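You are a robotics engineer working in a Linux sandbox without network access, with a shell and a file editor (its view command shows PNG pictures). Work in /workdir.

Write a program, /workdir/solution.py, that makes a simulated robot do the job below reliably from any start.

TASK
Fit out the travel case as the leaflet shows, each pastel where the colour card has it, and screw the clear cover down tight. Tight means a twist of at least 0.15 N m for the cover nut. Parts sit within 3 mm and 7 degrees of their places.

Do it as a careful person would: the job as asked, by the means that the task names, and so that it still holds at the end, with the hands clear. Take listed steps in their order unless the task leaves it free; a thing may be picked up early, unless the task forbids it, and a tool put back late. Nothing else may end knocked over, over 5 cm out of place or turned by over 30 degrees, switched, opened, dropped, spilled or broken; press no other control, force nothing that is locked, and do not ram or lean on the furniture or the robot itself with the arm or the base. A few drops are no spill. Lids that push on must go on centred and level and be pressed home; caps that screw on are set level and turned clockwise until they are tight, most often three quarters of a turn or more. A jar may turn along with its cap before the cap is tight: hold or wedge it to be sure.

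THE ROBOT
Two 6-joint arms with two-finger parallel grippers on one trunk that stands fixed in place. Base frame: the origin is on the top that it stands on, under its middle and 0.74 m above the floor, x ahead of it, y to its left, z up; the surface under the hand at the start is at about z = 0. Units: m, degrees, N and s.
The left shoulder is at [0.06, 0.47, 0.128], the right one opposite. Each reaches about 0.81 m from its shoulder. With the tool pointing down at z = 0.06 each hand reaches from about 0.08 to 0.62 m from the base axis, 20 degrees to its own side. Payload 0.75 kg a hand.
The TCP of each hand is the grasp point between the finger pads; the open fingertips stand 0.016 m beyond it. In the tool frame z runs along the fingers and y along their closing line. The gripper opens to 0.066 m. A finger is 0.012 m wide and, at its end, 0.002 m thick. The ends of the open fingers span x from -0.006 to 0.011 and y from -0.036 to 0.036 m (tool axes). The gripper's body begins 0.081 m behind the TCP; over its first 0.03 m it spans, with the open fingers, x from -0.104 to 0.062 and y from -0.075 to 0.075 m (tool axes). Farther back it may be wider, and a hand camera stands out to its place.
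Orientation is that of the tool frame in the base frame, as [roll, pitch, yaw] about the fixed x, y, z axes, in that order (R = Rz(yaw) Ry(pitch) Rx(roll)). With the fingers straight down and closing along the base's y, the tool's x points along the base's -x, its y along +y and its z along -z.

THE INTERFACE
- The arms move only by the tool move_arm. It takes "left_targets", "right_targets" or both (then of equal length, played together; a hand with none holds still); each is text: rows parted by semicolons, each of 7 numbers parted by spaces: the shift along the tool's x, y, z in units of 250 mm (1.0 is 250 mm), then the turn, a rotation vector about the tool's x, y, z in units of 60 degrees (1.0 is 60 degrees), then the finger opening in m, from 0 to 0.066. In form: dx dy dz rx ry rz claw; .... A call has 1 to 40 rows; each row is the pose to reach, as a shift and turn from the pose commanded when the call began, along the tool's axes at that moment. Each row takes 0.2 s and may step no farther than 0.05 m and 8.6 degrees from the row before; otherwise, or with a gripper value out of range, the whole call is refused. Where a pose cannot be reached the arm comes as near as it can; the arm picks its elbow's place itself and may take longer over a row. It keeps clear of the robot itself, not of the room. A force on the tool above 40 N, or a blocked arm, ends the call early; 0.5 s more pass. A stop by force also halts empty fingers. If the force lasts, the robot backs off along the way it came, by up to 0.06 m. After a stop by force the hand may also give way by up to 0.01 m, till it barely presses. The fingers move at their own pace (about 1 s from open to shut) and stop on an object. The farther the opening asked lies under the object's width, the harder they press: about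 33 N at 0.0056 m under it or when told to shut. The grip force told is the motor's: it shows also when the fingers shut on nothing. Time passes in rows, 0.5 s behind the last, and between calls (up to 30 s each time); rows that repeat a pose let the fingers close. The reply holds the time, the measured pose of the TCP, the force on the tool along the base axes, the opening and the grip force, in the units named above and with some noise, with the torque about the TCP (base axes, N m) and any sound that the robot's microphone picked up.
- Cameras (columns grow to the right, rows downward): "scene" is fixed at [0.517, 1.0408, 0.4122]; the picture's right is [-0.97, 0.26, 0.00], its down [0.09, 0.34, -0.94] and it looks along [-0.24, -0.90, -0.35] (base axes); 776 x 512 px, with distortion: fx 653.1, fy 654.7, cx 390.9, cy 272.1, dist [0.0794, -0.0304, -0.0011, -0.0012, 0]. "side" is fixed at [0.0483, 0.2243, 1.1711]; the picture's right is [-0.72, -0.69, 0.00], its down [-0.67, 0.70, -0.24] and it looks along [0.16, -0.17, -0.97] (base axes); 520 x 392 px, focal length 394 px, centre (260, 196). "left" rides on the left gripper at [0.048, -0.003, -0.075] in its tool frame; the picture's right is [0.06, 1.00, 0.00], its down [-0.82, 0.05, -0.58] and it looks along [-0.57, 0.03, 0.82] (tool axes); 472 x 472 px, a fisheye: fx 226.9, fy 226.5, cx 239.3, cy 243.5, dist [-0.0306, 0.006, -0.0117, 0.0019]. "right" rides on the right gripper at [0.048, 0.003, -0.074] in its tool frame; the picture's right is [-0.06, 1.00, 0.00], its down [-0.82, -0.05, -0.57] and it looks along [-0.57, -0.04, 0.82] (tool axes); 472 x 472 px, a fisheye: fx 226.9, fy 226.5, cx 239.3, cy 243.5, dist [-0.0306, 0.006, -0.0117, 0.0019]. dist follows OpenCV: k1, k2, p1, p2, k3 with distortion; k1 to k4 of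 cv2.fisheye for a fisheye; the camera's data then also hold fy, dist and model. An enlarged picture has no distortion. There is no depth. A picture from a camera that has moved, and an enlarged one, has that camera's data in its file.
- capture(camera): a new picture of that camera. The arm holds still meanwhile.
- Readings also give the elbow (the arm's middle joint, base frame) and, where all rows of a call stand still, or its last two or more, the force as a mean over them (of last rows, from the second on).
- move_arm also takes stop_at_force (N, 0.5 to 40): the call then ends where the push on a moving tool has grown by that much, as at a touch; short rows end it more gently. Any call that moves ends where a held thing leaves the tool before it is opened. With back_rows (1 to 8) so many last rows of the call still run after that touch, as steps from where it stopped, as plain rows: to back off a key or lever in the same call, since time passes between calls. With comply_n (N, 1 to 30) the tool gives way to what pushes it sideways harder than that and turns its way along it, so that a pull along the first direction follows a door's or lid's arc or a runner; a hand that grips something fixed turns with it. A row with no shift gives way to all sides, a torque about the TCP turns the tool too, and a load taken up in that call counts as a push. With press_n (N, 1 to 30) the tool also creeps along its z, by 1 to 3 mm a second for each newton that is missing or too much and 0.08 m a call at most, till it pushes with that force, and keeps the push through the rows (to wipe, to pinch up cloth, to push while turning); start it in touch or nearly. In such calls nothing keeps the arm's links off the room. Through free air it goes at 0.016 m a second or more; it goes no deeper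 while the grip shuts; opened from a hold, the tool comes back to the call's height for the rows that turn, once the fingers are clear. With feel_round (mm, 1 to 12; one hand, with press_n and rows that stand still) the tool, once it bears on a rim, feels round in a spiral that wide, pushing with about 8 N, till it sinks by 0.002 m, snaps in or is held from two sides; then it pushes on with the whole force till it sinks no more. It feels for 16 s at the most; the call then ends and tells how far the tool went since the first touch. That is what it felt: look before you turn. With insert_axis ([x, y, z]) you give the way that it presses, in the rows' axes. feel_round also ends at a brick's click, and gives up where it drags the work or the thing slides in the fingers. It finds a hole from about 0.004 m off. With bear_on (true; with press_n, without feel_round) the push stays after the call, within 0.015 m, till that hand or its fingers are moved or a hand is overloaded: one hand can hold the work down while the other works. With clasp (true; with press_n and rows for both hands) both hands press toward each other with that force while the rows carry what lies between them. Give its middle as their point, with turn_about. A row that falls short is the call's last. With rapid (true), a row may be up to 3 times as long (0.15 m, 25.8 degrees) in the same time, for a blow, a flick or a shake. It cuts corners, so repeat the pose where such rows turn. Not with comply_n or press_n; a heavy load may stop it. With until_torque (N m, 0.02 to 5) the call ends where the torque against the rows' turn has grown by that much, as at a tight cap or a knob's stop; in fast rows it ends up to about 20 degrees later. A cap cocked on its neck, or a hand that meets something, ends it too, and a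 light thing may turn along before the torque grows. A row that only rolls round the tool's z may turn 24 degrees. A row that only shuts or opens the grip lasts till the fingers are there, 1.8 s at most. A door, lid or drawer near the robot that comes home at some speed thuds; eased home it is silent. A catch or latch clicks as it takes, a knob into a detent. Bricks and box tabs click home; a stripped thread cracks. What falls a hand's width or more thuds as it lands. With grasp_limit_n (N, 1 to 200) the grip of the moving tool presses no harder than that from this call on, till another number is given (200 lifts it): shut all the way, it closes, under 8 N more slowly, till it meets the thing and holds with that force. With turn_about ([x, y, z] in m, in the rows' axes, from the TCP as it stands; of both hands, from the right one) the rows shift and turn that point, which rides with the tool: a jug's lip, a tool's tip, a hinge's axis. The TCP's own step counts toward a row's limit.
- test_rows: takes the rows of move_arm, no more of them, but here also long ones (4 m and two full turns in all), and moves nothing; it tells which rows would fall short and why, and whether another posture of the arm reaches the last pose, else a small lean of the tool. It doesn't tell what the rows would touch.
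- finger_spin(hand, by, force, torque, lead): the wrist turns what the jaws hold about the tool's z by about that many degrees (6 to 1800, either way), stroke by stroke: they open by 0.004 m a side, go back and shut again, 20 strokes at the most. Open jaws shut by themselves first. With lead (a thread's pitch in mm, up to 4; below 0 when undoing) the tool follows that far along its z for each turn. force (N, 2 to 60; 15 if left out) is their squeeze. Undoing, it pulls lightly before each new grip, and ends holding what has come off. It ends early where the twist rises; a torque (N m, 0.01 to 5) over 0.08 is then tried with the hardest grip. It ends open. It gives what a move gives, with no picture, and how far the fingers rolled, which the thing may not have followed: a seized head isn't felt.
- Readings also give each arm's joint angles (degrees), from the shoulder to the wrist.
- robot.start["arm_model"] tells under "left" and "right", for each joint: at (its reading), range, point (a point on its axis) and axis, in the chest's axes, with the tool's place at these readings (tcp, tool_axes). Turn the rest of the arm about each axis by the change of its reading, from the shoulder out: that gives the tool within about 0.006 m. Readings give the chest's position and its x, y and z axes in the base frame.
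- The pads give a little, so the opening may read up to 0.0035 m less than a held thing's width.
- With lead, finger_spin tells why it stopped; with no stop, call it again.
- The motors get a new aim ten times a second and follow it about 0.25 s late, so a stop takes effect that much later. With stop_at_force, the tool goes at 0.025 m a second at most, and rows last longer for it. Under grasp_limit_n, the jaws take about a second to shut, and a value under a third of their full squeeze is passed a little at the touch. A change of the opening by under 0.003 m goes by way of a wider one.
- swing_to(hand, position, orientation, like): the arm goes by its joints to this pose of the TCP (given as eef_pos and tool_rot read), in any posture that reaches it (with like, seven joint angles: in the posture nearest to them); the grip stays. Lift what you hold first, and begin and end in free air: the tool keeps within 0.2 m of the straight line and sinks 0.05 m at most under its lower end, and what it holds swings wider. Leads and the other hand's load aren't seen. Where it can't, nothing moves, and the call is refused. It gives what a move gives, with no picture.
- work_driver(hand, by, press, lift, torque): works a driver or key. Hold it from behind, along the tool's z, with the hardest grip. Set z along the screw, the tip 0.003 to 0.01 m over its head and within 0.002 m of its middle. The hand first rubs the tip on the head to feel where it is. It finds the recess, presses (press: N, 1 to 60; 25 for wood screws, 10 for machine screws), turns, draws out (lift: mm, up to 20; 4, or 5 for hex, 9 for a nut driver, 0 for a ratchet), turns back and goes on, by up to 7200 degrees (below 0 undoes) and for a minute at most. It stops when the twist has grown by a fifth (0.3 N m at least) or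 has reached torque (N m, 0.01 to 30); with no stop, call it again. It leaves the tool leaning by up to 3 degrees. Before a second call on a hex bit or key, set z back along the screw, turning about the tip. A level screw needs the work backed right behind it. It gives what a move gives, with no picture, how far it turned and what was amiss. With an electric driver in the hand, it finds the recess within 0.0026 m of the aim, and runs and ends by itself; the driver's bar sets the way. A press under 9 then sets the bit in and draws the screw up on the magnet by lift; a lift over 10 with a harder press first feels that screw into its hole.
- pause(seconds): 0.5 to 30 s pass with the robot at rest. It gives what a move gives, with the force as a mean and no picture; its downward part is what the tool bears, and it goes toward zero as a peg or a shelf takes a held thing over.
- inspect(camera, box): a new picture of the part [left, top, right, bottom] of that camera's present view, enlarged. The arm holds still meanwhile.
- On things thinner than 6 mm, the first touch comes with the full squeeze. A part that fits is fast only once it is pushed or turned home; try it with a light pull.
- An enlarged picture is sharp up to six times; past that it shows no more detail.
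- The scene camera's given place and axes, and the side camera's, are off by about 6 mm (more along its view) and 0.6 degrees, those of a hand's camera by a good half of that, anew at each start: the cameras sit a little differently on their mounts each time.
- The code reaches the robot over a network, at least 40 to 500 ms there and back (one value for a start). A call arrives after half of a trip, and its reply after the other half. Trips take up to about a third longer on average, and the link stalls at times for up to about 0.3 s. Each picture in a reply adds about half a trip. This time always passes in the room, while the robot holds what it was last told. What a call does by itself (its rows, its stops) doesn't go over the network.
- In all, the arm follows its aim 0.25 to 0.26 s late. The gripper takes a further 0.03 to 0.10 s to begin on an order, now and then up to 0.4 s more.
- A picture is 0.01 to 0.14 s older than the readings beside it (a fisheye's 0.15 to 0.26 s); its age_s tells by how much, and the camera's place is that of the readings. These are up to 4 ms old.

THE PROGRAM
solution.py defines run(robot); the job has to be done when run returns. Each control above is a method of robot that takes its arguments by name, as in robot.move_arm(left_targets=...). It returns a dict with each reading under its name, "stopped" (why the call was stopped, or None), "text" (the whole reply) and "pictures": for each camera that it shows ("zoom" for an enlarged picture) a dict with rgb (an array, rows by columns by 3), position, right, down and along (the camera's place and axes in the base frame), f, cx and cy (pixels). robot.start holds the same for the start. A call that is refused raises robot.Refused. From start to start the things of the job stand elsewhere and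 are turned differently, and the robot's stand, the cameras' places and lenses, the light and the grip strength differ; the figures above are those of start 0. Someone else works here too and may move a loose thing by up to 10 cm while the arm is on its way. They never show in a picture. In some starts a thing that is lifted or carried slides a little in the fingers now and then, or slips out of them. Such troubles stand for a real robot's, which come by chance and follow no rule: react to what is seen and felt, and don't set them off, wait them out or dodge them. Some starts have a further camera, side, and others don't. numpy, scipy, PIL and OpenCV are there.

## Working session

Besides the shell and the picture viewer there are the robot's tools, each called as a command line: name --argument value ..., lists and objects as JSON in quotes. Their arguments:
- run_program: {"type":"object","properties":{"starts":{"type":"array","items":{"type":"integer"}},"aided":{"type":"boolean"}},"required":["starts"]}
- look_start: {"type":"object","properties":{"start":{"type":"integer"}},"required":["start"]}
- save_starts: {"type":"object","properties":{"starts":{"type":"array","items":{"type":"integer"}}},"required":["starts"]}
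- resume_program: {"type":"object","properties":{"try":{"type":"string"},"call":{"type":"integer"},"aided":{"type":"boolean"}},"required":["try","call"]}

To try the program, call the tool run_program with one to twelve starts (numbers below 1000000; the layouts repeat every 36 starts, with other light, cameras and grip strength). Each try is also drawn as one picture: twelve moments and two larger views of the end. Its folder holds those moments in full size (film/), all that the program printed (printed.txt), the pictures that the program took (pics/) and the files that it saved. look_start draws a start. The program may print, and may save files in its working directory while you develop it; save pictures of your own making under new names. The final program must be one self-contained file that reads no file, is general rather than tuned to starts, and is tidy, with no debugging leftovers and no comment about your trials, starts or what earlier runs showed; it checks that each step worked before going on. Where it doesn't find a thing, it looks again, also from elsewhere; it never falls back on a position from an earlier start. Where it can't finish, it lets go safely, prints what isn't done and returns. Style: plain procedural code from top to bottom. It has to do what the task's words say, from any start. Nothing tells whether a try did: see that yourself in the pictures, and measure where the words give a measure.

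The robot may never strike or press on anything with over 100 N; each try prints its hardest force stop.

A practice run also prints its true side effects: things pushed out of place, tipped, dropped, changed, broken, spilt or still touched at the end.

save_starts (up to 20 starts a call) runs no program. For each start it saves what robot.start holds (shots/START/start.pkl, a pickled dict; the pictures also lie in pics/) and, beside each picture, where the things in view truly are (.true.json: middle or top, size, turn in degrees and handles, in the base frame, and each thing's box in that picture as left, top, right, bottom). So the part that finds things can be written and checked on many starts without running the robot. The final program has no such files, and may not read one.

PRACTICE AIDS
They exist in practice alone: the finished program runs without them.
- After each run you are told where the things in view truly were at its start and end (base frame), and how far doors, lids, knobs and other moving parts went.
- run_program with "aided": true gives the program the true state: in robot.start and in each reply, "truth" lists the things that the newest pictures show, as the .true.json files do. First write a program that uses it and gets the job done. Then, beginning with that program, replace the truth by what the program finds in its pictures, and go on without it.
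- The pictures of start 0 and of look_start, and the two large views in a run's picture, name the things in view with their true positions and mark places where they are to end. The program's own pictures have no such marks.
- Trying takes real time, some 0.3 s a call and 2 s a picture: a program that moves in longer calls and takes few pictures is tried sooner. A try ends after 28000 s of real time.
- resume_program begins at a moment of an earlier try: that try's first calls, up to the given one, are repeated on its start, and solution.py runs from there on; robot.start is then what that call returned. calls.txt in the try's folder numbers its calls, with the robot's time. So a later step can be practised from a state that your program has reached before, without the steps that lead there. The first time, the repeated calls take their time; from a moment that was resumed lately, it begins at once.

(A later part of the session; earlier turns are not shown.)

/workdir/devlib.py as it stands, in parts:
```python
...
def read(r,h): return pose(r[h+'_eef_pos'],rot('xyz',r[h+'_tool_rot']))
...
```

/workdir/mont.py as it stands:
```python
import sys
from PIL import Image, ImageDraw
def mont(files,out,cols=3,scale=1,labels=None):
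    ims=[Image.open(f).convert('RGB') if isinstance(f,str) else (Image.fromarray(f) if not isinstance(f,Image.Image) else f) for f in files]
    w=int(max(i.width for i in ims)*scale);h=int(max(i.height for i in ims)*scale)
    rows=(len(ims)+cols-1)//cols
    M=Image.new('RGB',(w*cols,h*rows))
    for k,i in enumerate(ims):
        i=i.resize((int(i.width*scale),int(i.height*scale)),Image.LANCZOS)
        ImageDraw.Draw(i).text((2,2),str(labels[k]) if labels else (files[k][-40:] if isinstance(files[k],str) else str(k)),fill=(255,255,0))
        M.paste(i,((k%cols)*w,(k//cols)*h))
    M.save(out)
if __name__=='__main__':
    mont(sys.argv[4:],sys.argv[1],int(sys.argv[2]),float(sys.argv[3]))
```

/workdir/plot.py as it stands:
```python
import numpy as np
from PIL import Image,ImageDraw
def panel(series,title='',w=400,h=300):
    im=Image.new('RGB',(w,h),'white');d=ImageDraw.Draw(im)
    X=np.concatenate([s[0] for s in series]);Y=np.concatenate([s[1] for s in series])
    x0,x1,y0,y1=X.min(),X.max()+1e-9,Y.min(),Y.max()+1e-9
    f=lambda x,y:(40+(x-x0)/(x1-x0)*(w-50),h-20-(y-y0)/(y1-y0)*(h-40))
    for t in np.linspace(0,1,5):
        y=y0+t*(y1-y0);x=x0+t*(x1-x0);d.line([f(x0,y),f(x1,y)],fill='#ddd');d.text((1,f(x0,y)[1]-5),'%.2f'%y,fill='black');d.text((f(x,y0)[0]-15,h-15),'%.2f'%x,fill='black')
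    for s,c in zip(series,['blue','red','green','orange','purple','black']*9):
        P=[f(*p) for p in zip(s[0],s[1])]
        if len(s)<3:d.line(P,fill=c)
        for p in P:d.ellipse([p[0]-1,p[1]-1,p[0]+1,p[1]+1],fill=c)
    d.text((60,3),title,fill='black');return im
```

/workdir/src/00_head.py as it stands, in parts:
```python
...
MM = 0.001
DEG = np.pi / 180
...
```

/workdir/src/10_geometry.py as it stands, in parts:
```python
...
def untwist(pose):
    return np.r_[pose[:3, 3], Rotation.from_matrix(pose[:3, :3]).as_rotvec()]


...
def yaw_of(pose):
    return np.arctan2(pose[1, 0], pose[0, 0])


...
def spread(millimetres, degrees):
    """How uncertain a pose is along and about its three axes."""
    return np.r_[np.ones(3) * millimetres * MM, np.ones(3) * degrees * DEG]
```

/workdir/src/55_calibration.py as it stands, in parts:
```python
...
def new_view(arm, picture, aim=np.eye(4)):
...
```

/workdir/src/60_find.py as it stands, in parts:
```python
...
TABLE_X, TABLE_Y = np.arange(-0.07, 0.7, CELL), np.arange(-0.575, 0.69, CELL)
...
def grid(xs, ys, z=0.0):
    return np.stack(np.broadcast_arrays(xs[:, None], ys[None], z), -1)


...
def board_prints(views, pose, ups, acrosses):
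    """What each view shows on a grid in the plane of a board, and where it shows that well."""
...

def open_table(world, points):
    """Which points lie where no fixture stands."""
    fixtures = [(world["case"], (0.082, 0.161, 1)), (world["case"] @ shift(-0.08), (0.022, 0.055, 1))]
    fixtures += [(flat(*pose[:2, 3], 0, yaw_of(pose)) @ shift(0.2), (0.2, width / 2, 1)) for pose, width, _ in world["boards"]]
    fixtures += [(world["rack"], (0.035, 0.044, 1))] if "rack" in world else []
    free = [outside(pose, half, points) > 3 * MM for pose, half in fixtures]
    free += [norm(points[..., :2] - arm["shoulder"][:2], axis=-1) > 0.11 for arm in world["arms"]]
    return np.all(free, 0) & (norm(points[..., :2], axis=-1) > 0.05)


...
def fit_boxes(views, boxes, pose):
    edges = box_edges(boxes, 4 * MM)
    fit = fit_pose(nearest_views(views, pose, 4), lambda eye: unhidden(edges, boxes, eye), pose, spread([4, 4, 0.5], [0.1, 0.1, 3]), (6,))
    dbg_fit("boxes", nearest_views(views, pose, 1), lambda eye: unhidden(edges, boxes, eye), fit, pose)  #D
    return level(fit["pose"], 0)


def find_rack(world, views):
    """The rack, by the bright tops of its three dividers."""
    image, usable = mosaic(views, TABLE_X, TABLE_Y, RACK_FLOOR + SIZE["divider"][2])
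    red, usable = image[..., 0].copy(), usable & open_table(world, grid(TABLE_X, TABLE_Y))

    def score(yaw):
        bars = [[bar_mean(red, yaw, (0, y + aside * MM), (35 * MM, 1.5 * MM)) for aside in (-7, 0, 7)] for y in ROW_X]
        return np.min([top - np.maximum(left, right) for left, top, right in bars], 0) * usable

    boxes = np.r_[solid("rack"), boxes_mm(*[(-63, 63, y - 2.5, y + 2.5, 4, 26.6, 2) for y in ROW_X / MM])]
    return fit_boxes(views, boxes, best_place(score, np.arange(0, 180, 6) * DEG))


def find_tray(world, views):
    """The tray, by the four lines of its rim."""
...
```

run_program --starts '[0,1,3,5,15,17,18,24,27,31,34]' --aided true

```text
start 0: the program ran to its end; ended at 175 s after 90 calls; force stops 0; side effects: none; picture: runs/016_start0/film.png
truly, at the start (base frame, m): case divider middle [0.196, 0.1, 0.015], turned 0.0 degrees; case divider middle [0.23, 0.1, 0.015], turned 0.0 degrees; case divider middle [0.264, 0.1, 0.015], turned 0.0 degrees; yellow half stick middle [0.561, 0.019, 0.008], turned 74.0 degrees; orange half stick middle [0.168, -0.309, 0.008], turned -111.0 degrees; red half stick middle [0.49, -0.204, 0.008], turned -102.0 degrees; pink half stick middle [0.494, -0.292, 0.008], turned -10.0 degrees; purple half stick middle [0.143, 0.161, 0.008], turned 84.0 degrees; blue half stick middle [0.325, -0.266, 0.012], turned -77.0 degrees; teal half stick middle [0.496, -0.099, 0.008], turned -132.0 degrees; green half stick middle [0.397, -0.412, 0.008], turned 96.0 degrees; brown half stick middle [0.132, -0.104, 0.008], turned 31.0 degrees; white half stick middle [0.243, -0.042, 0.008], turned 173.0 degrees; grey half stick middle [0.397, -0.294, 0.012], turned 73.0 degrees;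 black half stick middle [0.182, -0.178, 0.008], turned 30.0 degrees; clear case cover middle [0.294, 0.458, 0.011], turned -86.0 degrees
truly, at the end (base frame, m): case divider middle [0.196, 0.1, 0.015], turned 0.0 degrees; case divider middle [0.23, 0.1, 0.015], turned 0.0 degrees; case divider middle [0.264, 0.1, 0.015], turned 0.0 degrees; yellow half stick middle [0.561, 0.019, 0.008], turned 74.0 degrees; orange half stick middle [0.168, -0.309, 0.008], turned -111.0 degrees; red half stick middle [0.49, -0.204, 0.008], turned -102.0 degrees; pink half stick middle [0.494, -0.292, 0.008], turned -10.0 degrees; purple half stick middle [0.143, 0.161, 0.008], turned 84.0 degrees; blue half stick middle [0.325, -0.266, 0.012], turned -77.0 degrees; teal half stick middle [0.496, -0.099, 0.008], turned -132.0 degrees; green half stick middle [0.397, -0.412, 0.008], turned 96.0 degrees; brown half stick middle [0.132, -0.104, 0.008], turned 31.0 degrees; white half stick middle [0.243, -0.042, 0.008], turned 173.0 degrees; grey half stick middle [0.397, -0.294, 0.012], turned 73.0 degrees; black half stick middle [0.182, -0.178, 0.008], turned 30.0 degrees; clear case cover middle [0.294, 0.458, 0.011], turned -86.0 degrees

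start 1: the program ran to its end; ended at 174 s after 87 calls; force stops 0; side effects: none; picture: runs/016_start1/film.png
truly, at the start (base frame, m): case divider middle [0.196, 0.1, 0.015], turned 0.0 degrees; case divider middle [0.23, 0.1, 0.015], turned 0.0 degrees; case divider middle [0.264, 0.1, 0.015], turned 0.0 degrees; yellow half stick middle [0.554, 0.063, 0.008], turned -18.0 degrees; orange half stick middle [0.284, -0.237, 0.012], turned -151.0 degrees; red half stick middle [0.246, -0.044, 0.008], turned 144.0 degrees; pink half stick middle [0.606, -0.327, 0.008], turned -151.0 degrees; purple half stick middle [0.102, -0.026, 0.008], turned -166.0 degrees; blue half stick middle [0.175, -0.269, 0.008], turned -122.0 degrees; teal half stick middle [0.325, -0.44, 0.008], turned -154.0 degrees; green half stick middle [0.184, -0.002, 0.008], turned 83.0 degrees; brown half stick middle [0.394, -0.123, 0.012], turned 98.0 degrees; white half stick middle [0.501, -0.237, 0.008], turned 37.0 degrees; grey half stick middle [0.402, -0.419, 0.008], turned -173.0 degrees; black half stick middle [0.296, -0.162, 0.012], turned 175.0 degrees; clear case cover middle [0.342, 0.371, 0.011], turned 0.0 degrees
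truly, at the end (base frame, m): case divider middle [0.196, 0.1, 0.015], turned 0.0 degrees; case divider middle [0.23, 0.1, 0.015], turned 0.0 degrees; case divider middle [0.264, 0.1, 0.015], turned 0.0 degrees; yellow half stick middle [0.554, 0.063, 0.008], turned -18.0 degrees; orange half stick middle [0.284, -0.237, 0.012], turned -151.0 degrees; red half stick middle [0.246, -0.044, 0.008], turned 144.0 degrees; pink half stick middle [0.606, -0.327, 0.008], turned -151.0 degrees; purple half stick middle [0.102, -0.026, 0.008], turned -166.0 degrees; blue half stick middle [0.175, -0.269, 0.008], turned -122.0 degrees; teal half stick middle [0.325, -0.44, 0.008], turned -154.0 degrees; green half stick middle [0.184, -0.002, 0.008], turned 83.0 degrees; brown half stick middle [0.394, -0.123, 0.012], turned 98.0 degrees; white half stick middle [0.501, -0.237, 0.008], turned 37.0 degrees; grey half stick middle [0.402, -0.419, 0.008], turned -173.0 degrees; black half stick middle [0.296, -0.162, 0.012], turned 175.0 degrees; clear case cover middle [0.342, 0.371, 0.011], turned 0.0 degrees

start 3: the program ran to its end; ended at 205 s after 85 calls; force stops 0; side effects: none; picture: runs/016_start3/film.png
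truly, at the start (base frame, m): case divider middle [0.196, 0.1, 0.015], turned 0.0 degrees; case divider middle [0.23, 0.1, 0.015], turned 0.0 degrees; case divider middle [0.264, 0.1, 0.015], turned 0.0 degrees; yellow half stick middle [0.075, 0.166, 0.008], turned 163.0 degrees; orange half stick middle [0.453, -0.349, 0.008], turned -164.0 degrees; red half stick middle [0.51, -0.299, 0.008], turned -4.0 degrees; pink half stick middle [0.124, 0.022, 0.008], turned 42.0 degrees; purple half stick middle [0.375, -0.293, 0.012], turned -42.0 degrees; blue half stick middle [0.505, -0.18, 0.008], turned 88.0 degrees; teal half stick middle [0.468, -0.092, 0.008], turned -31.0 degrees; green half stick middle [0.403, -0.41, 0.008], turned 121.0 degrees; brown half stick middle [0.302, -0.139, 0.012], turned -68.0 degrees; white half stick middle [0.091, -0.111, 0.008], turned -177.0 degrees; grey half stick middle [0.182, -0.249, 0.008], turned -58.0 degrees; black half stick middle [0.407, -0.192, 0.012], turned -152.0 degrees; clear case cover middle [0.299, 0.473, 0.011], turned 177.0 degrees
truly, at the end (base frame, m): case divider middle [0.196, 0.1, 0.015], turned 0.0 degrees; case divider middle [0.23, 0.1, 0.015], turned 0.0 degrees; case divider middle [0.264, 0.1, 0.015], turned 0.0 degrees; yellow half stick middle [0.075, 0.166, 0.008], turned 163.0 degrees; orange half stick middle [0.453, -0.349, 0.008], turned -164.0 degrees; red half stick middle [0.51, -0.299, 0.008], turned -4.0 degrees; pink half stick middle [0.124, 0.022, 0.008], turned 42.0 degrees; purple half stick middle [0.375, -0.293, 0.012], turned -42.0 degrees; blue half stick middle [0.505, -0.18, 0.008], turned 88.0 degrees; teal half stick middle [0.468, -0.092, 0.008], turned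 -31.0 degrees; green half stick middle [0.403, -0.41, 0.008], turned 121.0 degrees; brown half stick middle [0.302, -0.139, 0.012], turned -68.0 degrees; white half stick middle [0.091, -0.111, 0.008], turned -177.0 degrees; grey half stick middle [0.182, -0.249, 0.008], turned -58.0 degrees; black half stick middle [0.407, -0.192, 0.012], turned -152.0 degrees; clear case cover middle [0.299, 0.473, 0.011], turned 177.0 degrees

start 5: the program ran to its end; ended at 174 s after 88 calls; force stops 0; side effects: none; picture: runs/016_start5/film.png
truly, at the start (base frame, m): case divider middle [0.196, 0.1, 0.015], turned 0.0 degrees; case divider middle [0.23, 0.1, 0.015], turned 0.0 degrees; case divider middle [0.264, 0.1, 0.015], turned 0.0 degrees; yellow half stick middle [0.176, -0.198, 0.008], turned -147.0 degrees; orange half stick middle [0.443, -0.42, 0.008], turned -119.0 degrees; red half stick middle [0.108, 0.051, 0.008], turned 124.0 degrees; pink half stick middle [0.357, -0.366, 0.008], turned 165.0 degrees; purple half stick middle [0.278, -0.406, 0.008], turned 72.0 degrees; blue half stick middle [0.303, -0.191, 0.012], turned -50.0 degrees; teal half stick middle [0.506, -0.064, 0.008], turned -15.0 degrees; green half stick middle [0.203, -0.333, 0.008], turned -83.0 degrees; brown half stick middle [0.523, -0.117, 0.008], turned -65.0 degrees; white half stick middle [0.114, -0.012, 0.008], turned -96.0 degrees; grey half stick middle [0.498, -0.311, 0.008], turned -150.0 degrees; black half stick middle [0.44, -0.139, 0.012], turned 96.0 degrees; clear case cover middle [0.344, 0.398, 0.011], turned 0.0 degrees
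truly, at the end (base frame, m): case divider middle [0.196, 0.1, 0.015], turned 0.0 degrees; case divider middle [0.23, 0.1, 0.015], turned 0.0 degrees; case divider middle [0.264, 0.1, 0.015], turned 0.0 degrees; yellow half stick middle [0.176, -0.198, 0.008], turned -147.0 degrees; orange half stick middle [0.443, -0.42, 0.008], turned -119.0 degrees; red half stick middle [0.108, 0.051, 0.008], turned 124.0 degrees; pink half stick middle [0.357, -0.366, 0.008], turned 165.0 degrees; purple half stick middle [0.278, -0.406, 0.008], turned 72.0 degrees; blue half stick middle [0.303, -0.191, 0.012], turned -50.0 degrees; teal half stick middle [0.506, -0.064, 0.008], turned -15.0 degrees; green half stick middle [0.203, -0.333, 0.008], turned -83.0 degrees; brown half stick middle [0.523, -0.117, 0.008], turned -65.0 degrees; white half stick middle [0.114, -0.012, 0.008], turned -96.0 degrees; grey half stick middle [0.498, -0.311, 0.008], turned -150.0 degrees; black half stick middle [0.44, -0.139, 0.012], turned 96.0 degrees; clear case cover middle [0.344, 0.398, 0.011], turned 0.0 degrees

start 15: the program ran to its end; ended at 187 s after 87 calls; force stops 0; side effects: none; picture: runs/016_start15/film.png
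truly, at the start (base frame, m): case divider middle [0.196, 0.1, 0.015], turned 0.0 degrees; case divider middle [0.23, 0.1, 0.015], turned 0.0 degrees; case divider middle [0.264, 0.1, 0.015], turned 0.0 degrees; yellow half stick middle [0.109, -0.05, 0.008], turned 115.0 degrees; orange half stick middle [0.512, 0.084, 0.008], turned 96.0 degrees; red half stick middle [0.426, -0.3, 0.012], turned -93.0 degrees; pink half stick middle [0.501, -0.133, 0.008], turned -99.0 degrees; purple half stick middle [0.174, -0.177, 0.008], turned -106.0 degrees; blue half stick middle [0.174, -0.279, 0.008], turned 56.0 degrees; teal half stick middle [0.269, -0.103, 0.012], turned 179.0 degrees; green half stick middle [0.321, -0.43, 0.008], turned 6.0 degrees; brown half stick middle [0.19, -0.009, 0.008], turned 100.0 degrees; white half stick middle [0.517, -0.231, 0.008], turned 169.0 degrees; grey half stick middle [0.22, -0.381, 0.008], turned -1.0 degrees; black half stick middle [0.442, -0.373, 0.008], turned 70.0 degrees; clear case cover middle [0.37, 0.478, 0.011], turned 169.0 degrees
truly, at the end (base frame, m): case divider middle [0.196, 0.1, 0.015], turned 0.0 degrees; case divider middle [0.23, 0.1, 0.015], turned 0.0 degrees; case divider middle [0.264, 0.1, 0.015], turned 0.0 degrees; yellow half stick middle [0.109, -0.05, 0.008], turned 115.0 degrees; orange half stick middle [0.512, 0.084, 0.008], turned 96.0 degrees; red half stick middle [0.426, -0.3, 0.012], turned -93.0 degrees; pink half stick middle [0.501, -0.133, 0.008], turned -99.0 degrees; purple half stick middle [0.174, -0.177, 0.008], turned -106.0 degrees; blue half stick middle [0.174, -0.279, 0.008], turned 56.0 degrees; teal half stick middle [0.269, -0.103, 0.012], turned 179.0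 degrees; green half stick middle [0.321, -0.43, 0.008], turned 6.0 degrees; brown half stick middle [0.19, -0.009, 0.008], turned 100.0 degrees; white half stick middle [0.517, -0.231, 0.008], turned 169.0 degrees; grey half stick middle [0.22, -0.381, 0.008], turned -1.0 degrees; black half stick middle [0.442, -0.373, 0.008], turned 70.0 degrees; clear case cover middle [0.37, 0.478, 0.011], turned 169.0 degrees

start 17: the program ran to its end; ended at 215 s after 87 calls; force stops 0; side effects: none; picture: runs/016_start17/film.png
truly, at the start (base frame, m): case divider middle [0.196, 0.1, 0.015], turned 0.0 degrees; case divider middle [0.23, 0.1, 0.015], turned 0.0 degrees; case divider middle [0.264, 0.1, 0.015], turned 0.0 degrees; yellow half stick middle [0.538, -0.082, 0.008], turned 32.0 degrees; orange half stick middle [0.195, -0.017, 0.008], turned 2.0 degrees; red half stick middle [0.062, -0.081, 0.008], turned 66.0 degrees; pink half stick middle [0.54, -0.143, 0.008], turned 0.0 degrees; purple half stick middle [0.556, -0.201, 0.008], turned 76.0 degrees; blue half stick middle [0.334, -0.078, 0.008], turned -8.0 degrees; teal half stick middle [0.549, -0.323, 0.008], turned -148.0 degrees; green half stick middle [0.287, -0.228, 0.012], turned 23.0 degrees; brown half stick middle [0.179, -0.301, 0.008], turned -26.0 degrees; white half stick middle [0.127, -0.245, 0.008], turned -152.0 degrees; grey half stick middle [0.41, -0.394, 0.008], turned -42.0 degrees; black half stick middle [0.478, -0.39, 0.008], turned -111.0 degrees; clear case cover middle [0.339, 0.476, 0.011], turned 106.0 degrees
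truly, at the end (base frame, m): case divider middle [0.196, 0.1, 0.015], turned 0.0 degrees; case divider middle [0.23, 0.1, 0.015], turned 0.0 degrees; case divider middle [0.264, 0.1, 0.015], turned 0.0 degrees; yellow half stick middle [0.538, -0.082, 0.008], turned 32.0 degrees; orange half stick middle [0.195, -0.017, 0.008], turned 2.0 degrees; red half stick middle [0.062, -0.081, 0.008], turned 66.0 degrees; pink half stick middle [0.54, -0.143, 0.008], turned 0.0 degrees; purple half stick middle [0.556, -0.201, 0.008], turned 76.0 degrees; blue half stick middle [0.334, -0.078, 0.008], turned -8.0 degrees; teal half stick middle [0.549, -0.323, 0.008], turned -148.0 degrees; green half stick middle [0.287, -0.228, 0.012], turned 23.0 degrees; brown half stick middle [0.179, -0.301, 0.008], turned -26.0 degrees; white half stick middle [0.127, -0.245, 0.008], turned -152.0 degrees; grey half stick middle [0.41, -0.394, 0.008], turned -42.0 degrees; black half stick middle [0.478, -0.39, 0.008], turned -111.0 degrees; clear case cover middle [0.339, 0.476, 0.011], turned 106.0 degrees

start 18: the program ran to its end; ended at 182 s after 86 calls; force stops 0; side effects: none; picture: runs/016_start18/film.png
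truly, at the start (base frame, m): case divider middle [0.196, 0.1, 0.015], turned 0.0 degrees; case divider middle [0.23, 0.1, 0.015], turned 0.0 degrees; case divider middle [0.264, 0.1, 0.015], turned 0.0 degrees; yellow half stick middle [0.422, -0.301, 0.012], turned -69.0 degrees; orange half stick middle [0.426, -0.384, 0.008], turned -153.0 degrees; red half stick middle [0.266, -0.26, 0.012], turned 119.0 degrees; pink half stick middle [0.523, -0.35, 0.008], turned 77.0 degrees; purple half stick middle [0.3, -0.388, 0.008], turned -69.0 degrees; blue half stick middle [0.151, -0.054, 0.008], turned 74.0 degrees; teal half stick middle [0.12, -0.347, 0.008], turned -78.0 degrees; green half stick middle [0.201, -0.08, 0.008], turned 76.0 degrees; brown half stick middle [0.2, -0.302, 0.008], turned -126.0 degrees; white half stick middle [0.099, -0.211, 0.008], turned -116.0 degrees; grey half stick middle [0.518, -0.094, 0.008], turned -76.0 degrees; black half stick middle [0.493, -0.208, 0.008], turned -126.0 degrees; clear case cover middle [0.298, 0.45, 0.011], turned -57.0 degrees
truly, at the end (base frame, m): case divider middle [0.196, 0.1, 0.015], turned 0.0 degrees; case divider middle [0.23, 0.1, 0.015], turned 0.0 degrees; case divider middle [0.264, 0.1, 0.015], turned 0.0 degrees; yellow half stick middle [0.422, -0.301, 0.012], turned -69.0 degrees; orange half stick middle [0.426, -0.384, 0.008], turned -153.0 degrees; red half stick middle [0.266, -0.26, 0.012], turned 119.0 degrees; pink half stick middle [0.523, -0.35, 0.008], turned 77.0 degrees; purple half stick middle [0.3, -0.388, 0.008], turned -69.0 degrees; blue half stick middle [0.151, -0.054, 0.008], turned 74.0 degrees; teal half stick middle [0.12, -0.347, 0.008], turned -78.0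 degrees; green half stick middle [0.201, -0.08, 0.008], turned 76.0 degrees; brown half stick middle [0.2, -0.302, 0.008], turned -126.0 degrees; white half stick middle [0.099, -0.211, 0.008], turned -116.0 degrees; grey half stick middle [0.518, -0.094, 0.008], turned -76.0 degrees; black half stick middle [0.493, -0.208, 0.008], turned -126.0 degrees; clear case cover middle [0.298, 0.45, 0.011], turned -57.0 degrees

start 24: the program ran to its end; ended at 185 s after 89 calls; force stops 0; side effects: none; picture: runs/016_start24/film.png
truly, at the start (base frame, m): case divider middle [0.196, 0.1, 0.015], turned 0.0 degrees; case divider middle [0.23, 0.1, 0.015], turned 0.0 degrees; case divider middle [0.264, 0.1, 0.015], turned 0.0 degrees; yellow half stick middle [0.257, -0.302, 0.012], turned 79.0 degrees; orange half stick middle [0.297, -0.313, 0.012], turned -72.0 degrees; red half stick middle [0.496, -0.118, 0.008], turned 121.0 degrees; pink half stick middle [0.371, -0.395, 0.008], turned -180.0 degrees; purple half stick middle [0.394, -0.166, 0.012], turned -134.0 degrees; blue half stick middle [0.29, -0.41, 0.008], turned 8.0 degrees; teal half stick middle [0.49, -0.269, 0.008], turned 10.0 degrees; green half stick middle [0.067, -0.127, 0.008], turned 38.0 degrees; brown half stick middle [0.145, -0.09, 0.008], turned 94.0 degrees; white half stick middle [0.208, -0.225, 0.008], turned -12.0 degrees; grey half stick middle [0.472, -0.365, 0.008], turned -88.0 degrees; black half stick middle [0.359, -0.268, 0.012], turned 141.0 degrees; clear case cover middle [0.32, 0.465, 0.011], turned 36.0 degrees
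truly, at the end (base frame, m): case divider middle [0.196, 0.1, 0.015], turned 0.0 degrees; case divider middle [0.23, 0.1, 0.015], turned 0.0 degrees; case divider middle [0.264, 0.1, 0.015], turned 0.0 degrees; yellow half stick middle [0.257, -0.302, 0.012], turned 79.0 degrees; orange half stick middle [0.297, -0.313, 0.012], turned -72.0 degrees; red half stick middle [0.496, -0.118, 0.008], turned 121.0 degrees; pink half stick middle [0.371, -0.395, 0.008], turned -180.0 degrees; purple half stick middle [0.394, -0.166, 0.012], turned -134.0 degrees; blue half stick middle [0.29, -0.41, 0.008], turned 8.0 degrees; teal half stick middle [0.49, -0.269, 0.008], turned 10.0 degrees; green half stick middle [0.067, -0.127, 0.008], turned 38.0 degrees; brown half stick middle [0.145, -0.09, 0.008], turned 94.0 degrees; white half stick middle [0.208, -0.225, 0.008], turned -12.0 degrees; grey half stick middle [0.472, -0.365, 0.008], turned -88.0 degrees; black half stick middle [0.359, -0.268, 0.012], turned 141.0 degrees; clear case cover middle [0.32, 0.465, 0.011], turned 36.0 degrees

start 27: the program ran to its end; ended at 193 s after 88 calls; force stops 0; side effects: none; picture: runs/016_start27/film.png
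truly, at the start (base frame, m): case divider middle [0.196, 0.1, 0.015], turned 0.0 degrees; case divider middle [0.23, 0.1, 0.015], turned 0.0 degrees; case divider middle [0.264, 0.1, 0.015], turned 0.0 degrees; yellow half stick middle [0.407, -0.13, 0.012], turned 42.0 degrees; orange half stick middle [0.502, -0.202, 0.008], turned -119.0 degrees; red half stick middle [0.118, 0.088, 0.008], turned 174.0 degrees; pink half stick middle [0.508, -0.324, 0.008], turned 85.0 degrees; purple half stick middle [0.167, -0.028, 0.008], turned 120.0 degrees; blue half stick middle [0.354, -0.39, 0.008], turned -116.0 degrees; teal half stick middle [0.253, -0.154, 0.012], turned 98.0 degrees; green half stick middle [0.241, -0.027, 0.008], turned -77.0 degrees; brown half stick middle [0.234, -0.381, 0.008], turned -27.0 degrees; white half stick middle [0.122, -0.245, 0.008], turned 108.0 degrees; grey half stick middle [0.505, 0.095, 0.008], turned 95.0 degrees; black half stick middle [0.411, -0.251, 0.012], turned 171.0 degrees; clear case cover middle [0.383, 0.448, 0.011], turned -97.0 degrees
truly, at the end (base frame, m): case divider middle [0.196, 0.1, 0.015], turned 0.0 degrees; case divider middle [0.23, 0.1, 0.015], turned 0.0 degrees; case divider middle [0.264, 0.1, 0.015], turned 0.0 degrees; yellow half stick middle [0.407, -0.13, 0.012], turned 42.0 degrees; orange half stick middle [0.502, -0.202, 0.008], turned -119.0 degrees; red half stick middle [0.044, 0.139, 0.008], turned 174.0 degrees; pink half stick middle [0.508, -0.324, 0.008], turned 85.0 degrees; purple half stick middle [0.167, -0.028, 0.008], turned 120.0 degrees; blue half stick middle [0.354, -0.39, 0.008], turned -116.0 degrees; teal half stick middle [0.253, -0.154, 0.012], turned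 98.0 degrees; green half stick middle [0.241, -0.027, 0.008], turned -77.0 degrees; brown half stick middle [0.234, -0.381, 0.008], turned -27.0 degrees; white half stick middle [0.122, -0.245, 0.008], turned 108.0 degrees; grey half stick middle [0.505, 0.095, 0.008], turned 95.0 degrees; black half stick middle [0.411, -0.251, 0.012], turned 171.0 degrees; clear case cover middle [0.383, 0.448, 0.011], turned -97.0 degrees

start 31: the program ran to its end; ended at 190 s after 89 calls; force stops 0; side effects: none; picture: runs/016_start31/film.png
truly, at the start (base frame, m): case divider middle [0.146, 0.15, 0.015], turned 0.0 degrees; case divider middle [0.18, 0.15, 0.015], turned 0.0 degrees; case divider middle [0.214, 0.15, 0.015], turned 0.0 degrees; yellow half stick middle [0.349, -0.224, 0.012], turned 113.0 degrees; orange half stick middle [0.299, -0.126, 0.012], turned -156.0 degrees; red half stick middle [0.432, -0.288, 0.008], turned 7.0 degrees; pink half stick middle [0.238, -0.076, 0.012], turned -61.0 degrees; purple half stick middle [0.471, 0.097, 0.008], turned 88.0 degrees; blue half stick middle [0.103, -0.299, 0.008], turned 17.0 degrees; teal half stick middle [0.283, -0.23, 0.012], turned -159.0 degrees; green half stick middle [0.255, -0.375, 0.008], turned 32.0 degrees; brown half stick middle [0.492, -0.334, 0.008], turned 0.0 degrees; white half stick middle [0.211, -0.216, 0.012], turned 78.0 degrees; grey half stick middle [0.082, 0.177, 0.008], turned -142.0 degrees; black half stick middle [0.433, -0.089, 0.008], turned -15.0 degrees; clear case cover middle [0.267, 0.488, 0.011], turned 104.0 degrees
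truly, at the end (base frame, m): case divider middle [0.146, 0.15, 0.015], turned 0.0 degrees; case divider middle [0.18, 0.15, 0.015], turned 0.0 degrees; case divider middle [0.214, 0.15, 0.015], turned 0.0 degrees; yellow half stick middle [0.349, -0.224, 0.012], turned 113.0 degrees; orange half stick middle [0.299, -0.126, 0.012], turned -156.0 degrees; red half stick middle [0.432, -0.288, 0.008], turned 7.0 degrees; pink half stick middle [0.238, -0.076, 0.012], turned -61.0 degrees; purple half stick middle [0.471, 0.097, 0.008], turned 88.0 degrees; blue half stick middle [0.103, -0.299, 0.008], turned 17.0 degrees; teal half stick middle [0.283, -0.23, 0.012], turned -159.0 degrees; green half stick middle [0.255, -0.375, 0.008], turned 32.0 degrees; brown half stick middle [0.492, -0.334, 0.008], turned 0.0 degrees; white half stick middle [0.211, -0.216, 0.012], turned 78.0 degrees; grey half stick middle [0.082, 0.177, 0.008], turned -142.0 degrees; black half stick middle [0.443, -0.186, 0.008], turned -16.0 degrees; clear case cover middle [0.267, 0.488, 0.011], turned 104.0 degrees

start 34: the program ran to its end; ended at 205 s after 90 calls; force stops 0; side effects: none; picture: runs/016_start34/film.png
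truly, at the start (base frame, m): case divider middle [0.146, 0.1, 0.015], turned 0.0 degrees; case divider middle [0.18, 0.1, 0.015], turned 0.0 degrees; case divider middle [0.214, 0.1, 0.015], turned 0.0 degrees; yellow half stick middle [0.212, -0.137, 0.012], turned 44.0 degrees; orange half stick middle [0.461, 0.017, 0.008], turned 56.0 degrees; red half stick middle [0.238, -0.424, 0.008], turned -38.0 degrees; pink half stick middle [0.006, -0.268, 0.008], turned 8.0 degrees; purple half stick middle [-0.009, -0.132, 0.008], turned -172.0 degrees; blue half stick middle [0.12, -0.028, 0.008], turned -90.0 degrees; teal half stick middle [0.134, -0.286, 0.008], turned 144.0 degrees; green half stick middle [0.444, -0.07, 0.008], turned 114.0 degrees; brown half stick middle [0.363, -0.169, 0.012], turned -171.0 degrees; white half stick middle [0.349, -0.239, 0.012], turned -25.0 degrees; grey half stick middle [0.1, -0.128, 0.008], turned -105.0 degrees; black half stick middle [0.334, -0.305, 0.012], turned 47.0 degrees; clear case cover middle [0.229, 0.443, 0.011], turned 98.0 degrees
truly, at the end (base frame, m): case divider middle [0.146, 0.1, 0.015], turned 0.0 degrees; case divider middle [0.18, 0.1, 0.015], turned 0.0 degrees; case divider middle [0.214, 0.1, 0.015], turned 0.0 degrees; yellow half stick middle [0.212, -0.137, 0.012], turned 44.0 degrees; orange half stick middle [0.461, 0.017, 0.008], turned 56.0 degrees; red half stick middle [0.238, -0.424, 0.008], turned -38.0 degrees; pink half stick middle [0.006, -0.268, 0.008], turned 8.0 degrees; purple half stick middle [-0.009, -0.132, 0.008], turned -172.0 degrees; blue half stick middle [0.12, -0.028, 0.008], turned -90.0 degrees; teal half stick middle [0.134, -0.286, 0.008], turned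 144.0 degrees; green half stick middle [0.444, -0.07, 0.008], turned 114.0 degrees; brown half stick middle [0.363, -0.169, 0.012], turned -171.0 degrees; white half stick middle [0.349, -0.239, 0.012], turned -25.0 degrees; grey half stick middle [0.1, -0.128, 0.008], turned -105.0 degrees; black half stick middle [0.334, -0.305, 0.012], turned 47.0 degrees; clear case cover middle [0.229, 0.443, 0.011], turned 98.0 degrees
```

```bash
cd /workdir; for d in runs/016*; do echo $d; grep -E "board|boxes|cpu|NO HOLD|TROUBLE|STOP|Error|REFUSED" $d/dbg.txt | cut -c1-130|tr -s ' ' | tr '\n' '|'; echo; grep -E "^[0-9]+ [a-z]+ ([4-9]|[1-9][0-9])\.[0-9]+ (left|right)" $d/dbg.txt; done
```

```text
runs/016_start0
34 board [52.15 1.51] -0.94292516|34 board [54.9 -1.1] -0.9081997|34 fit#8 boxes 1384 0.84 [-10.5 -0.37 0.45 -0.02 -0.01 -0.78]|34 fit#9 boxes 1330 0.69 [-7.8 -0.47 -2. 0.01 0.2 1.35]|47 cpu 18.735051295 [-155.43 0.83 0. 0. 0. 89.9 ] [ -43.87 -313.56 0. 0. 0. 0.03]|90 real time 197 cpu 22|
81 yellow 5.02 left 3.95
runs/016_start1
34 board [52.33 0.12] -0.76914275|34 board [57.02 -0.22] -0.9488086|34 fit#8 boxes 1266 0.81 [-9.35 -0.81 -0.15 -0.06 -0. 0.16]|34 fit#9 boxes 1272 0.59 [-2.93 4.69 -2.54 0.09 0.15 0.22]|47 cpu 19.644026548 [-155.22 0.43 0. 0. 0. 90.03] [ -43.68 -315.79 0. 0. 0. 0.09]|87 real time 208 cpu 22|
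78 yellow 23.49 left 7.95
runs/016_start15
34 board [55.28 0.17] -0.94978136|34 board [57.11 0.2 ] -0.92324024|34 fit#8 boxes 1332 0.8 [-2.77 0.11 -0.19 -0.01 0.03 0.59]|34 fit#9 boxes 1338 0.66 [-5.49 7.02 -0.81 0.1 0.05 0.26]|47 cpu 18.189880329 [-154.4 -1.1 0. 0. 0. 89.92] [ -41.42 -312.66 0. 0. 0. -0.41]|87 real time 190 cpu 21|
runs/016_start17
34 board [54.07 0.01] -0.87098825|34 board [58.42 0.63] -0.7287122|34 fit#7 boxes 1231 0.58 [ 0.17 -1.25 -0.03 0.05 -0. 0.85]|34 fit#8 boxes 1320 0.47 [-7.29 1.58 -0.73 0.01 0.02 0.42]|47 cpu 20.002209818 [-119.03 0.39 0. 0. 0. 90.43] [ -39.83 -310.78 0. 0. 0. 0.01]|87 real time 230 cpu 23|
runs/016_start18
34 board [52.59 -1.34] -0.8752379|34 board [55.57 -0.89] -0.9476|34 fit#9 boxes 1062 0.63 [ 0.27 -2.69 -0.19 0.02 0. -0.14]|34 fit#10 boxes 1279 0.64 [-4.17 -5.9 -0.62 -0.02 0.03 -2.11]|47 cpu 19.920281485 [-121.24 -0.31 0. 0. 0. 89.86] [ -43.87 -314.62 0. 0. 0. -0.1 ]|86 real time 209 cpu 23|
runs/016_start24
34 board [51.58 0.89] -0.95653015|34 board [55.88 1.38] -0.9472009|34 fit#7 boxes 1166 0.62 [-0.45 -2.37 -0.39 0.02 0.01 -0.42]|34 fit#8 boxes 1327 0.71 [-5.03 2.77 -2.31 0.1 -0.01 1.56]|47 cpu 17.993699915 [-120.84 -0.03 0. 0. 0. 89.96] [ -44.03 -316.13 0. 0. 0. -0.06]|89 real time 201 cpu 21|
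runs/016_start27
34 board [54.42 -0.62] -0.95022744|34 board [56.09 -2.1 ] -0.943407|34 fit#8 boxes 1207 0.9 [-10.01 0.81 0.57 -0.05 0. -0.2 ]|34 fit#9 boxes 1279 0.63 [-5.63 -6.32 -1.78 -0.02 -0.02 -0.5 ]|47 cpu 19.668441789 [-155.01 -0.35 0. 0. 0. 90.08] [ -44.3 -314.13 0. 0. 0. -0.22]|88 real time 214 cpu 22|
runs/016_start3
34 board [54.89 -0.44] -0.76334864|34 board [57.17 1. ] -0.9701426|34 fit#8 boxes 1329 0.9 [-8.2 -0.93 -0.39 -0.06 0.02 0.62]|34 fit#9 boxes 1274 0.72 [-4.94 1.38 -1.32 0.09 -0.1 0.54]|47 cpu 18.239615185 [-154.42 -1.33 0. 0. 0. 89.96] [ -43.92 -317.06 0. 0. 0. -0.12]|85 real time 199 cpu 21|
runs/016_start31
34 board [49.8 0.28] -0.92346424|34 board [50.66 2.85] -0.95538974|34 fit#9 boxes 1470 0.83 [-7.44 -1.12 -0.09 0.02 0.03 -0.54]|34 fit#10 boxes 1476 0.65 [-4.62 -6.31 -1.79 -0.03 -0.13 -1.15]|47 cpu 20.731874248 [-155.17 0.26 0. 0. 0. 89.98] [ -55.57 -318.02 0. 0. 0. 3.36]|89 real time 210 cpu 24|
runs/016_start34
34 board [49.59 0.02] -0.96487224|34 board [50.15 -0.11] -0.92521423|34 fit#8 boxes 1506 0.87 [-10.57 -0.6 0.63 0.02 0.02 0.11]|34 fit#9 boxes 1312 0.65 [-2.82 5.21 -1.81 0.09 -0.02 0.18]|47 cpu 18.910065023 [-155.49 0.26 0. 0. 0. 89.88] [ -44.14 -316.39 0. 0. 0. -0.04]|90 real time 215 cpu 22|
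runs/016_start5
34 board [55.57 -0.44] -0.9154732|34 board [56.39 -1.17] -0.9674323|34 fit#6 boxes 1291 0.63 [-0.24 -2.93 -0.71 0.04 0.04 0.1 ]|34 fit#7 boxes 1462 0.69 [-6.87 -4.56 -1.22 -0. -0.22 0.33]|47 cpu 18.917237726 [-120.24 -0.91 0. 0. 0. 89.94] [ -36.88 -307.46 0. 0. 0. 0.17]|88 real time 188 cpu 22|
```

```bash
cd /workdir; cat >> lib.py <<'E'
def fat(w,v):
    a=w['arms'][v['hand']=='right'];a['reading'],a['width']=v['reading'],v['opening'];return new_view(a,v,v['aim'])
def loadworld(s):
    d=sorted(glob.glob('/workdir/runs/01[56]_start%d'%s))[0];_,K=pickle.load(open(d+'/fits.pkl','rb'));w=K['world']
    return w,[fat(w,v) for v in K['views']],[(t,fat(w,v)) for t,v in K['close']]
SS=(0,1,3,4,5,15,17,18,24,27,31,34)
E
python3 - <<'E'
s=open('/workdir/src/60_find.py').read()
s=s.replace("red, usable = image[..., 0].copy(), usable & open_table(world, grid(TABLE_X, TABLE_Y))","red, usable = image[..., 0].copy(), usable & open_table(world, grid(TABLE_X, TABLE_Y), 35 * MM)")
s=s.replace("def open_table(world, points):","def open_table(world, points, margin=3 * MM):").replace("points) > 3 * MM for","points) > margin for")
s=s.replace("(35 * MM, 1.5 * MM)) for aside","(60 * MM, 1.5 * MM)) for aside")
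s=s.replace("spread([4, 4, 0.5], [0.1, 0.1, 3]), (6,))","spread([6, 6, 0.2], [0.05, 0.05, 3]), (9, 3))")
open('/workdir/src/60_find.py','w').write(s)
E
cat > t5.py <<'E'
from lib import *
I=[]
for s in SS:
    w,V,C=loadworld(s);del w['rack'];w['rack']=find_rack(w,V);w['tray']=find_tray(w,V)
    print(s,(untwist(inv(w['case'])@w['rack'])*U)[[0,1,5]],(untwist(inv(w['case'])@w['tray'])*U)[[0,1,5]],[round(d[1]['share'],2) for d in DBG[-2:]],[(B[:2,3].round(3),round(yaw_of(B)/DEG)) for B,_,_ in w['boards']]);DBG.clear()
    for B,a,b in w['boards']:
        A,M=board_prints(V,B,np.linspace(b+.02,-.02,170),np.linspace(a/2+.02,-a/2-.02,230));a_=np.uint8((A*M[...,None]).sum(0)/(M.sum(0)[...,None]+1e-6));k=int(230*.02/(a+.04));a_[::3,[k,-k-1]]=(255,0,0);k=int(170*.02/(b+.04));a_[[k,-k-1],::3]=(255,0,0);I.append(a_)
mont(I,'v/a.png',6,1.1,[s for s in SS for _ in 'ab'])
E
python3 t5.py
```

```text
0 [-154.96    0.33   89.92] [ -43.75 -314.43   -0.02] [np.float32(0.84), np.float32(0.62)] [(array([0.52, 0.28]), 8), (array([ 0.55, -0.19]), -6)]
1 [-154.85   -0.06   90.01] [ -44.28 -313.92   -0.01] [np.float32(0.76), np.float32(0.52)] [(array([0.52, 0.31]), 1), (array([ 0.57, -0.13]), -1)]
3 [-154.89   -0.17   89.96] [ -44.16 -316.7    -0.06] [np.float32(0.89), np.float32(0.76)] [(array([0.55, 0.26]), -2), (array([ 0.57, -0.13]), 5)]
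4 [-154.86    0.13   90.02] [ -43.44 -314.5     0.05] [np.float32(0.86), np.float32(0.57)] [(array([0.48, 0.22]), -2), (array([ 0.5 , -0.07]), 6)]
5 [-155.01    0.19   89.95] [ -37.49 -306.3     0.28] [np.float32(0.86), np.float32(0.66)] [(array([0.56, 0.27]), -2), (array([ 0.57, -0.14]), -6)]
15 [-154.85   -0.17   89.99] [ -41.08 -312.16   -0.37] [np.float32(0.86), np.float32(0.63)] [(array([0.55, 0.28]), 1), (array([ 0.57, -0.14]), 1)]
17 [-154.98    0.29   89.95] [ -43.86 -312.82   -0.  ] [np.float32(0.81), np.float32(0.56)] [(array([0.54, 0.31]), 0), (array([ 0.58, -0.13]), 3)]
18 [-154.91    0.08   89.97] [ -44.09 -314.12   -0.03] [np.float32(0.88), np.float32(0.63)] [(array([0.53, 0.3 ]), -7), (array([ 0.56, -0.12]), -4)]
24 [-154.72   -0.01   90.01] [ -44.55 -316.64   -0.01] [np.float32(0.85), np.float32(0.64)] [(array([0.52, 0.24]), 4), (array([ 0.56, -0.17]), 7)]
27 [-154.81   -0.     90.05] [ -44.56 -314.27   -0.07] [np.float32(0.9), np.float32(0.56)] [(array([0.55, 0.27]), -3), (array([ 0.56, -0.15]), -10)]
31 [-155.16    0.13   89.99] [ -56.24 -318.54    3.23] [np.float32(0.83), np.float32(0.64)] [(array([0.49, 0.37]), 1), (array([ 0.51, -0.17]), 14)]
34 [-155.07    0.2    89.96] [ -43.39 -313.68    0.02] [np.float32(0.87), np.float32(0.61)] [(array([0.5 , 0.27]), 0), (array([ 0.5 , -0.18]), -1)]
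```

View /workdir/v/a.png

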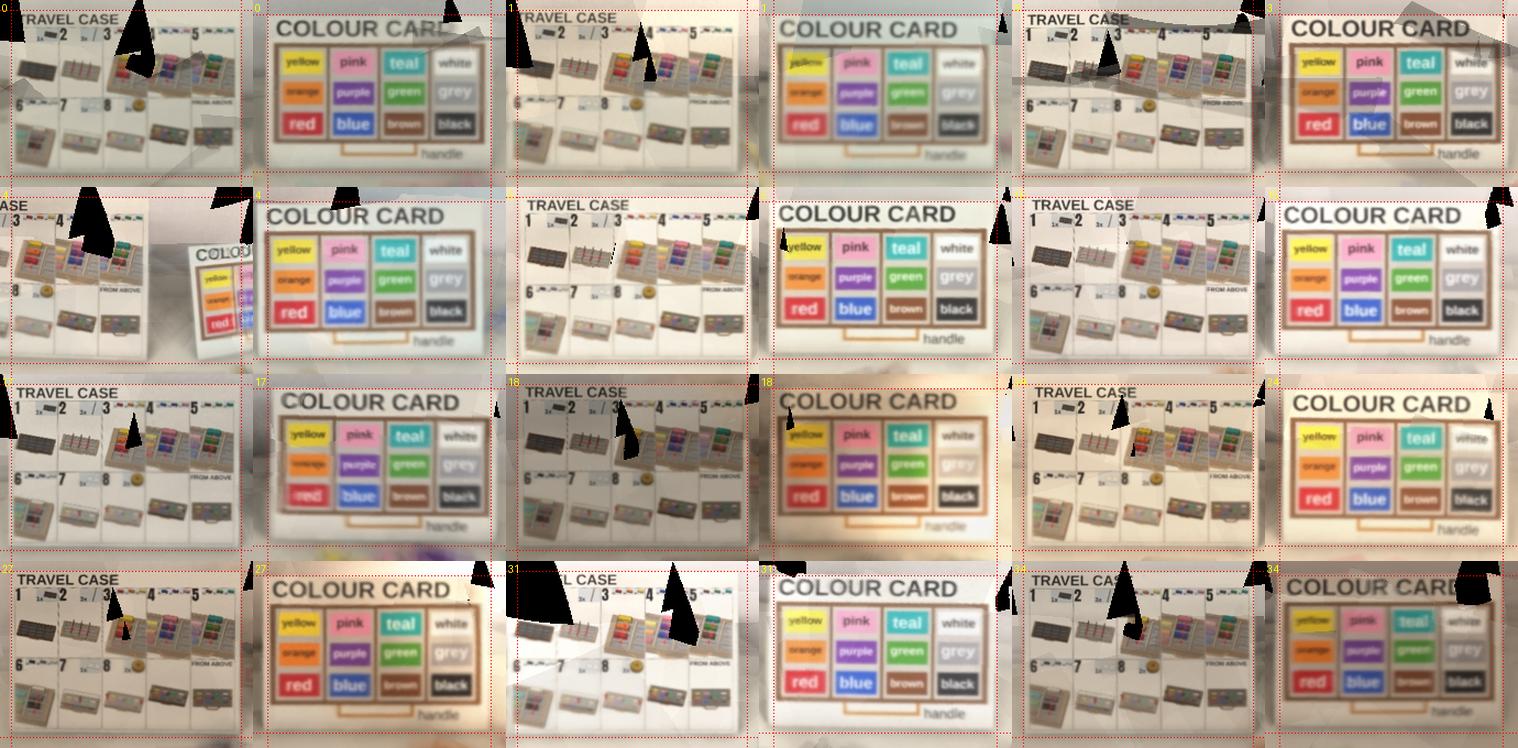

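```bash
cd /workdir; cat > t5.py <<'E'
from lib import *
from scipy.signal import find_peaks
for s in (3,15,24,5):
    w,V,C=loadworld(s);B=w['boards'][1][0]
    ups=np.arange(0,.22,.0005);ac=np.arange(-.17,.17,.0005)
    A,M=board_prints([V[9]],B,ups,ac);A=A[0]
    g=np.median(norm(np.gradient(A,axis=1),axis=2)[90:350],0);p=ac[find_peaks(g,prominence=1.5)[0]]*1e3;print(s,M.mean(),p.round(1))
    g=np.median(norm(np.gradient(A,axis=0),axis=2)[:,80:600],1);print(ups[find_peaks(g,prominence=1.5)[0]]*1e3)
mont([np.uint8(A[::-1,::-1])],'v/a.png',1,1)
E
python3 t5.py
```

```text
3 0.862988 [-156.  -147.  -139.5 -135.5  -79.5  -75.5  -71.5  -66.5  -11.5   -7.5   -3.     1.    56.5   61.    65.    69.5   81.   124.5  129.5  136.5  146. ]
[  4.5  20.5  28.   38.   44.5  50.   59.5  70.   81.5  92.  105.5 113.5 124.  134.  145.  166.  171.5 177.5 187.5 191.  208.  215.5]
15 0.91596925 [-144.5 -135.5 -128.5 -124.5  -68.   -64.   -60.   -56.    -1.     3.5    7.5   12.    67.5   71.    75.5   80.   134.5  139.5  146.5  156. ]
[  5.5  21.   28.5  39.5  45.   50.5  59.5  70.5  82.   93.  106.  114.  124.  134.5 145.5 155.  167.  171.5 177.5 187.5 208.  215.5]
24 0.86735296 [-157.  -147.5 -140.5 -134.5  -79.5  -76.   -71.5  -67.   -12.    -7.5   -3.5    1.    56.    60.    64.    68.5   83.5  123.   128.5  135.5  145. ]
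[  2.5  17.5  26.   36.5  43.   48.   57.5  68.   80.   91.  103.  112.5 122.5 131.5 143.5 152.  164.5 169.5 175.5 185.5 206.  213.5]
5 0.8576905 [-144.5 -135.5 -128.  -123.5  -68.5  -64.   -60.   -55.5   -1.     3.5    8.    12.5   66.5   71.5   75.5   79.5  134.5  139.   146.5  155.5]
[  8.   23.   30.5  41.5  47.5  53.   63.   72.5  84.5  95.  107.5 116.5 127.  137.  147.  169.  174.  180.  195.  210.  218. ]
```

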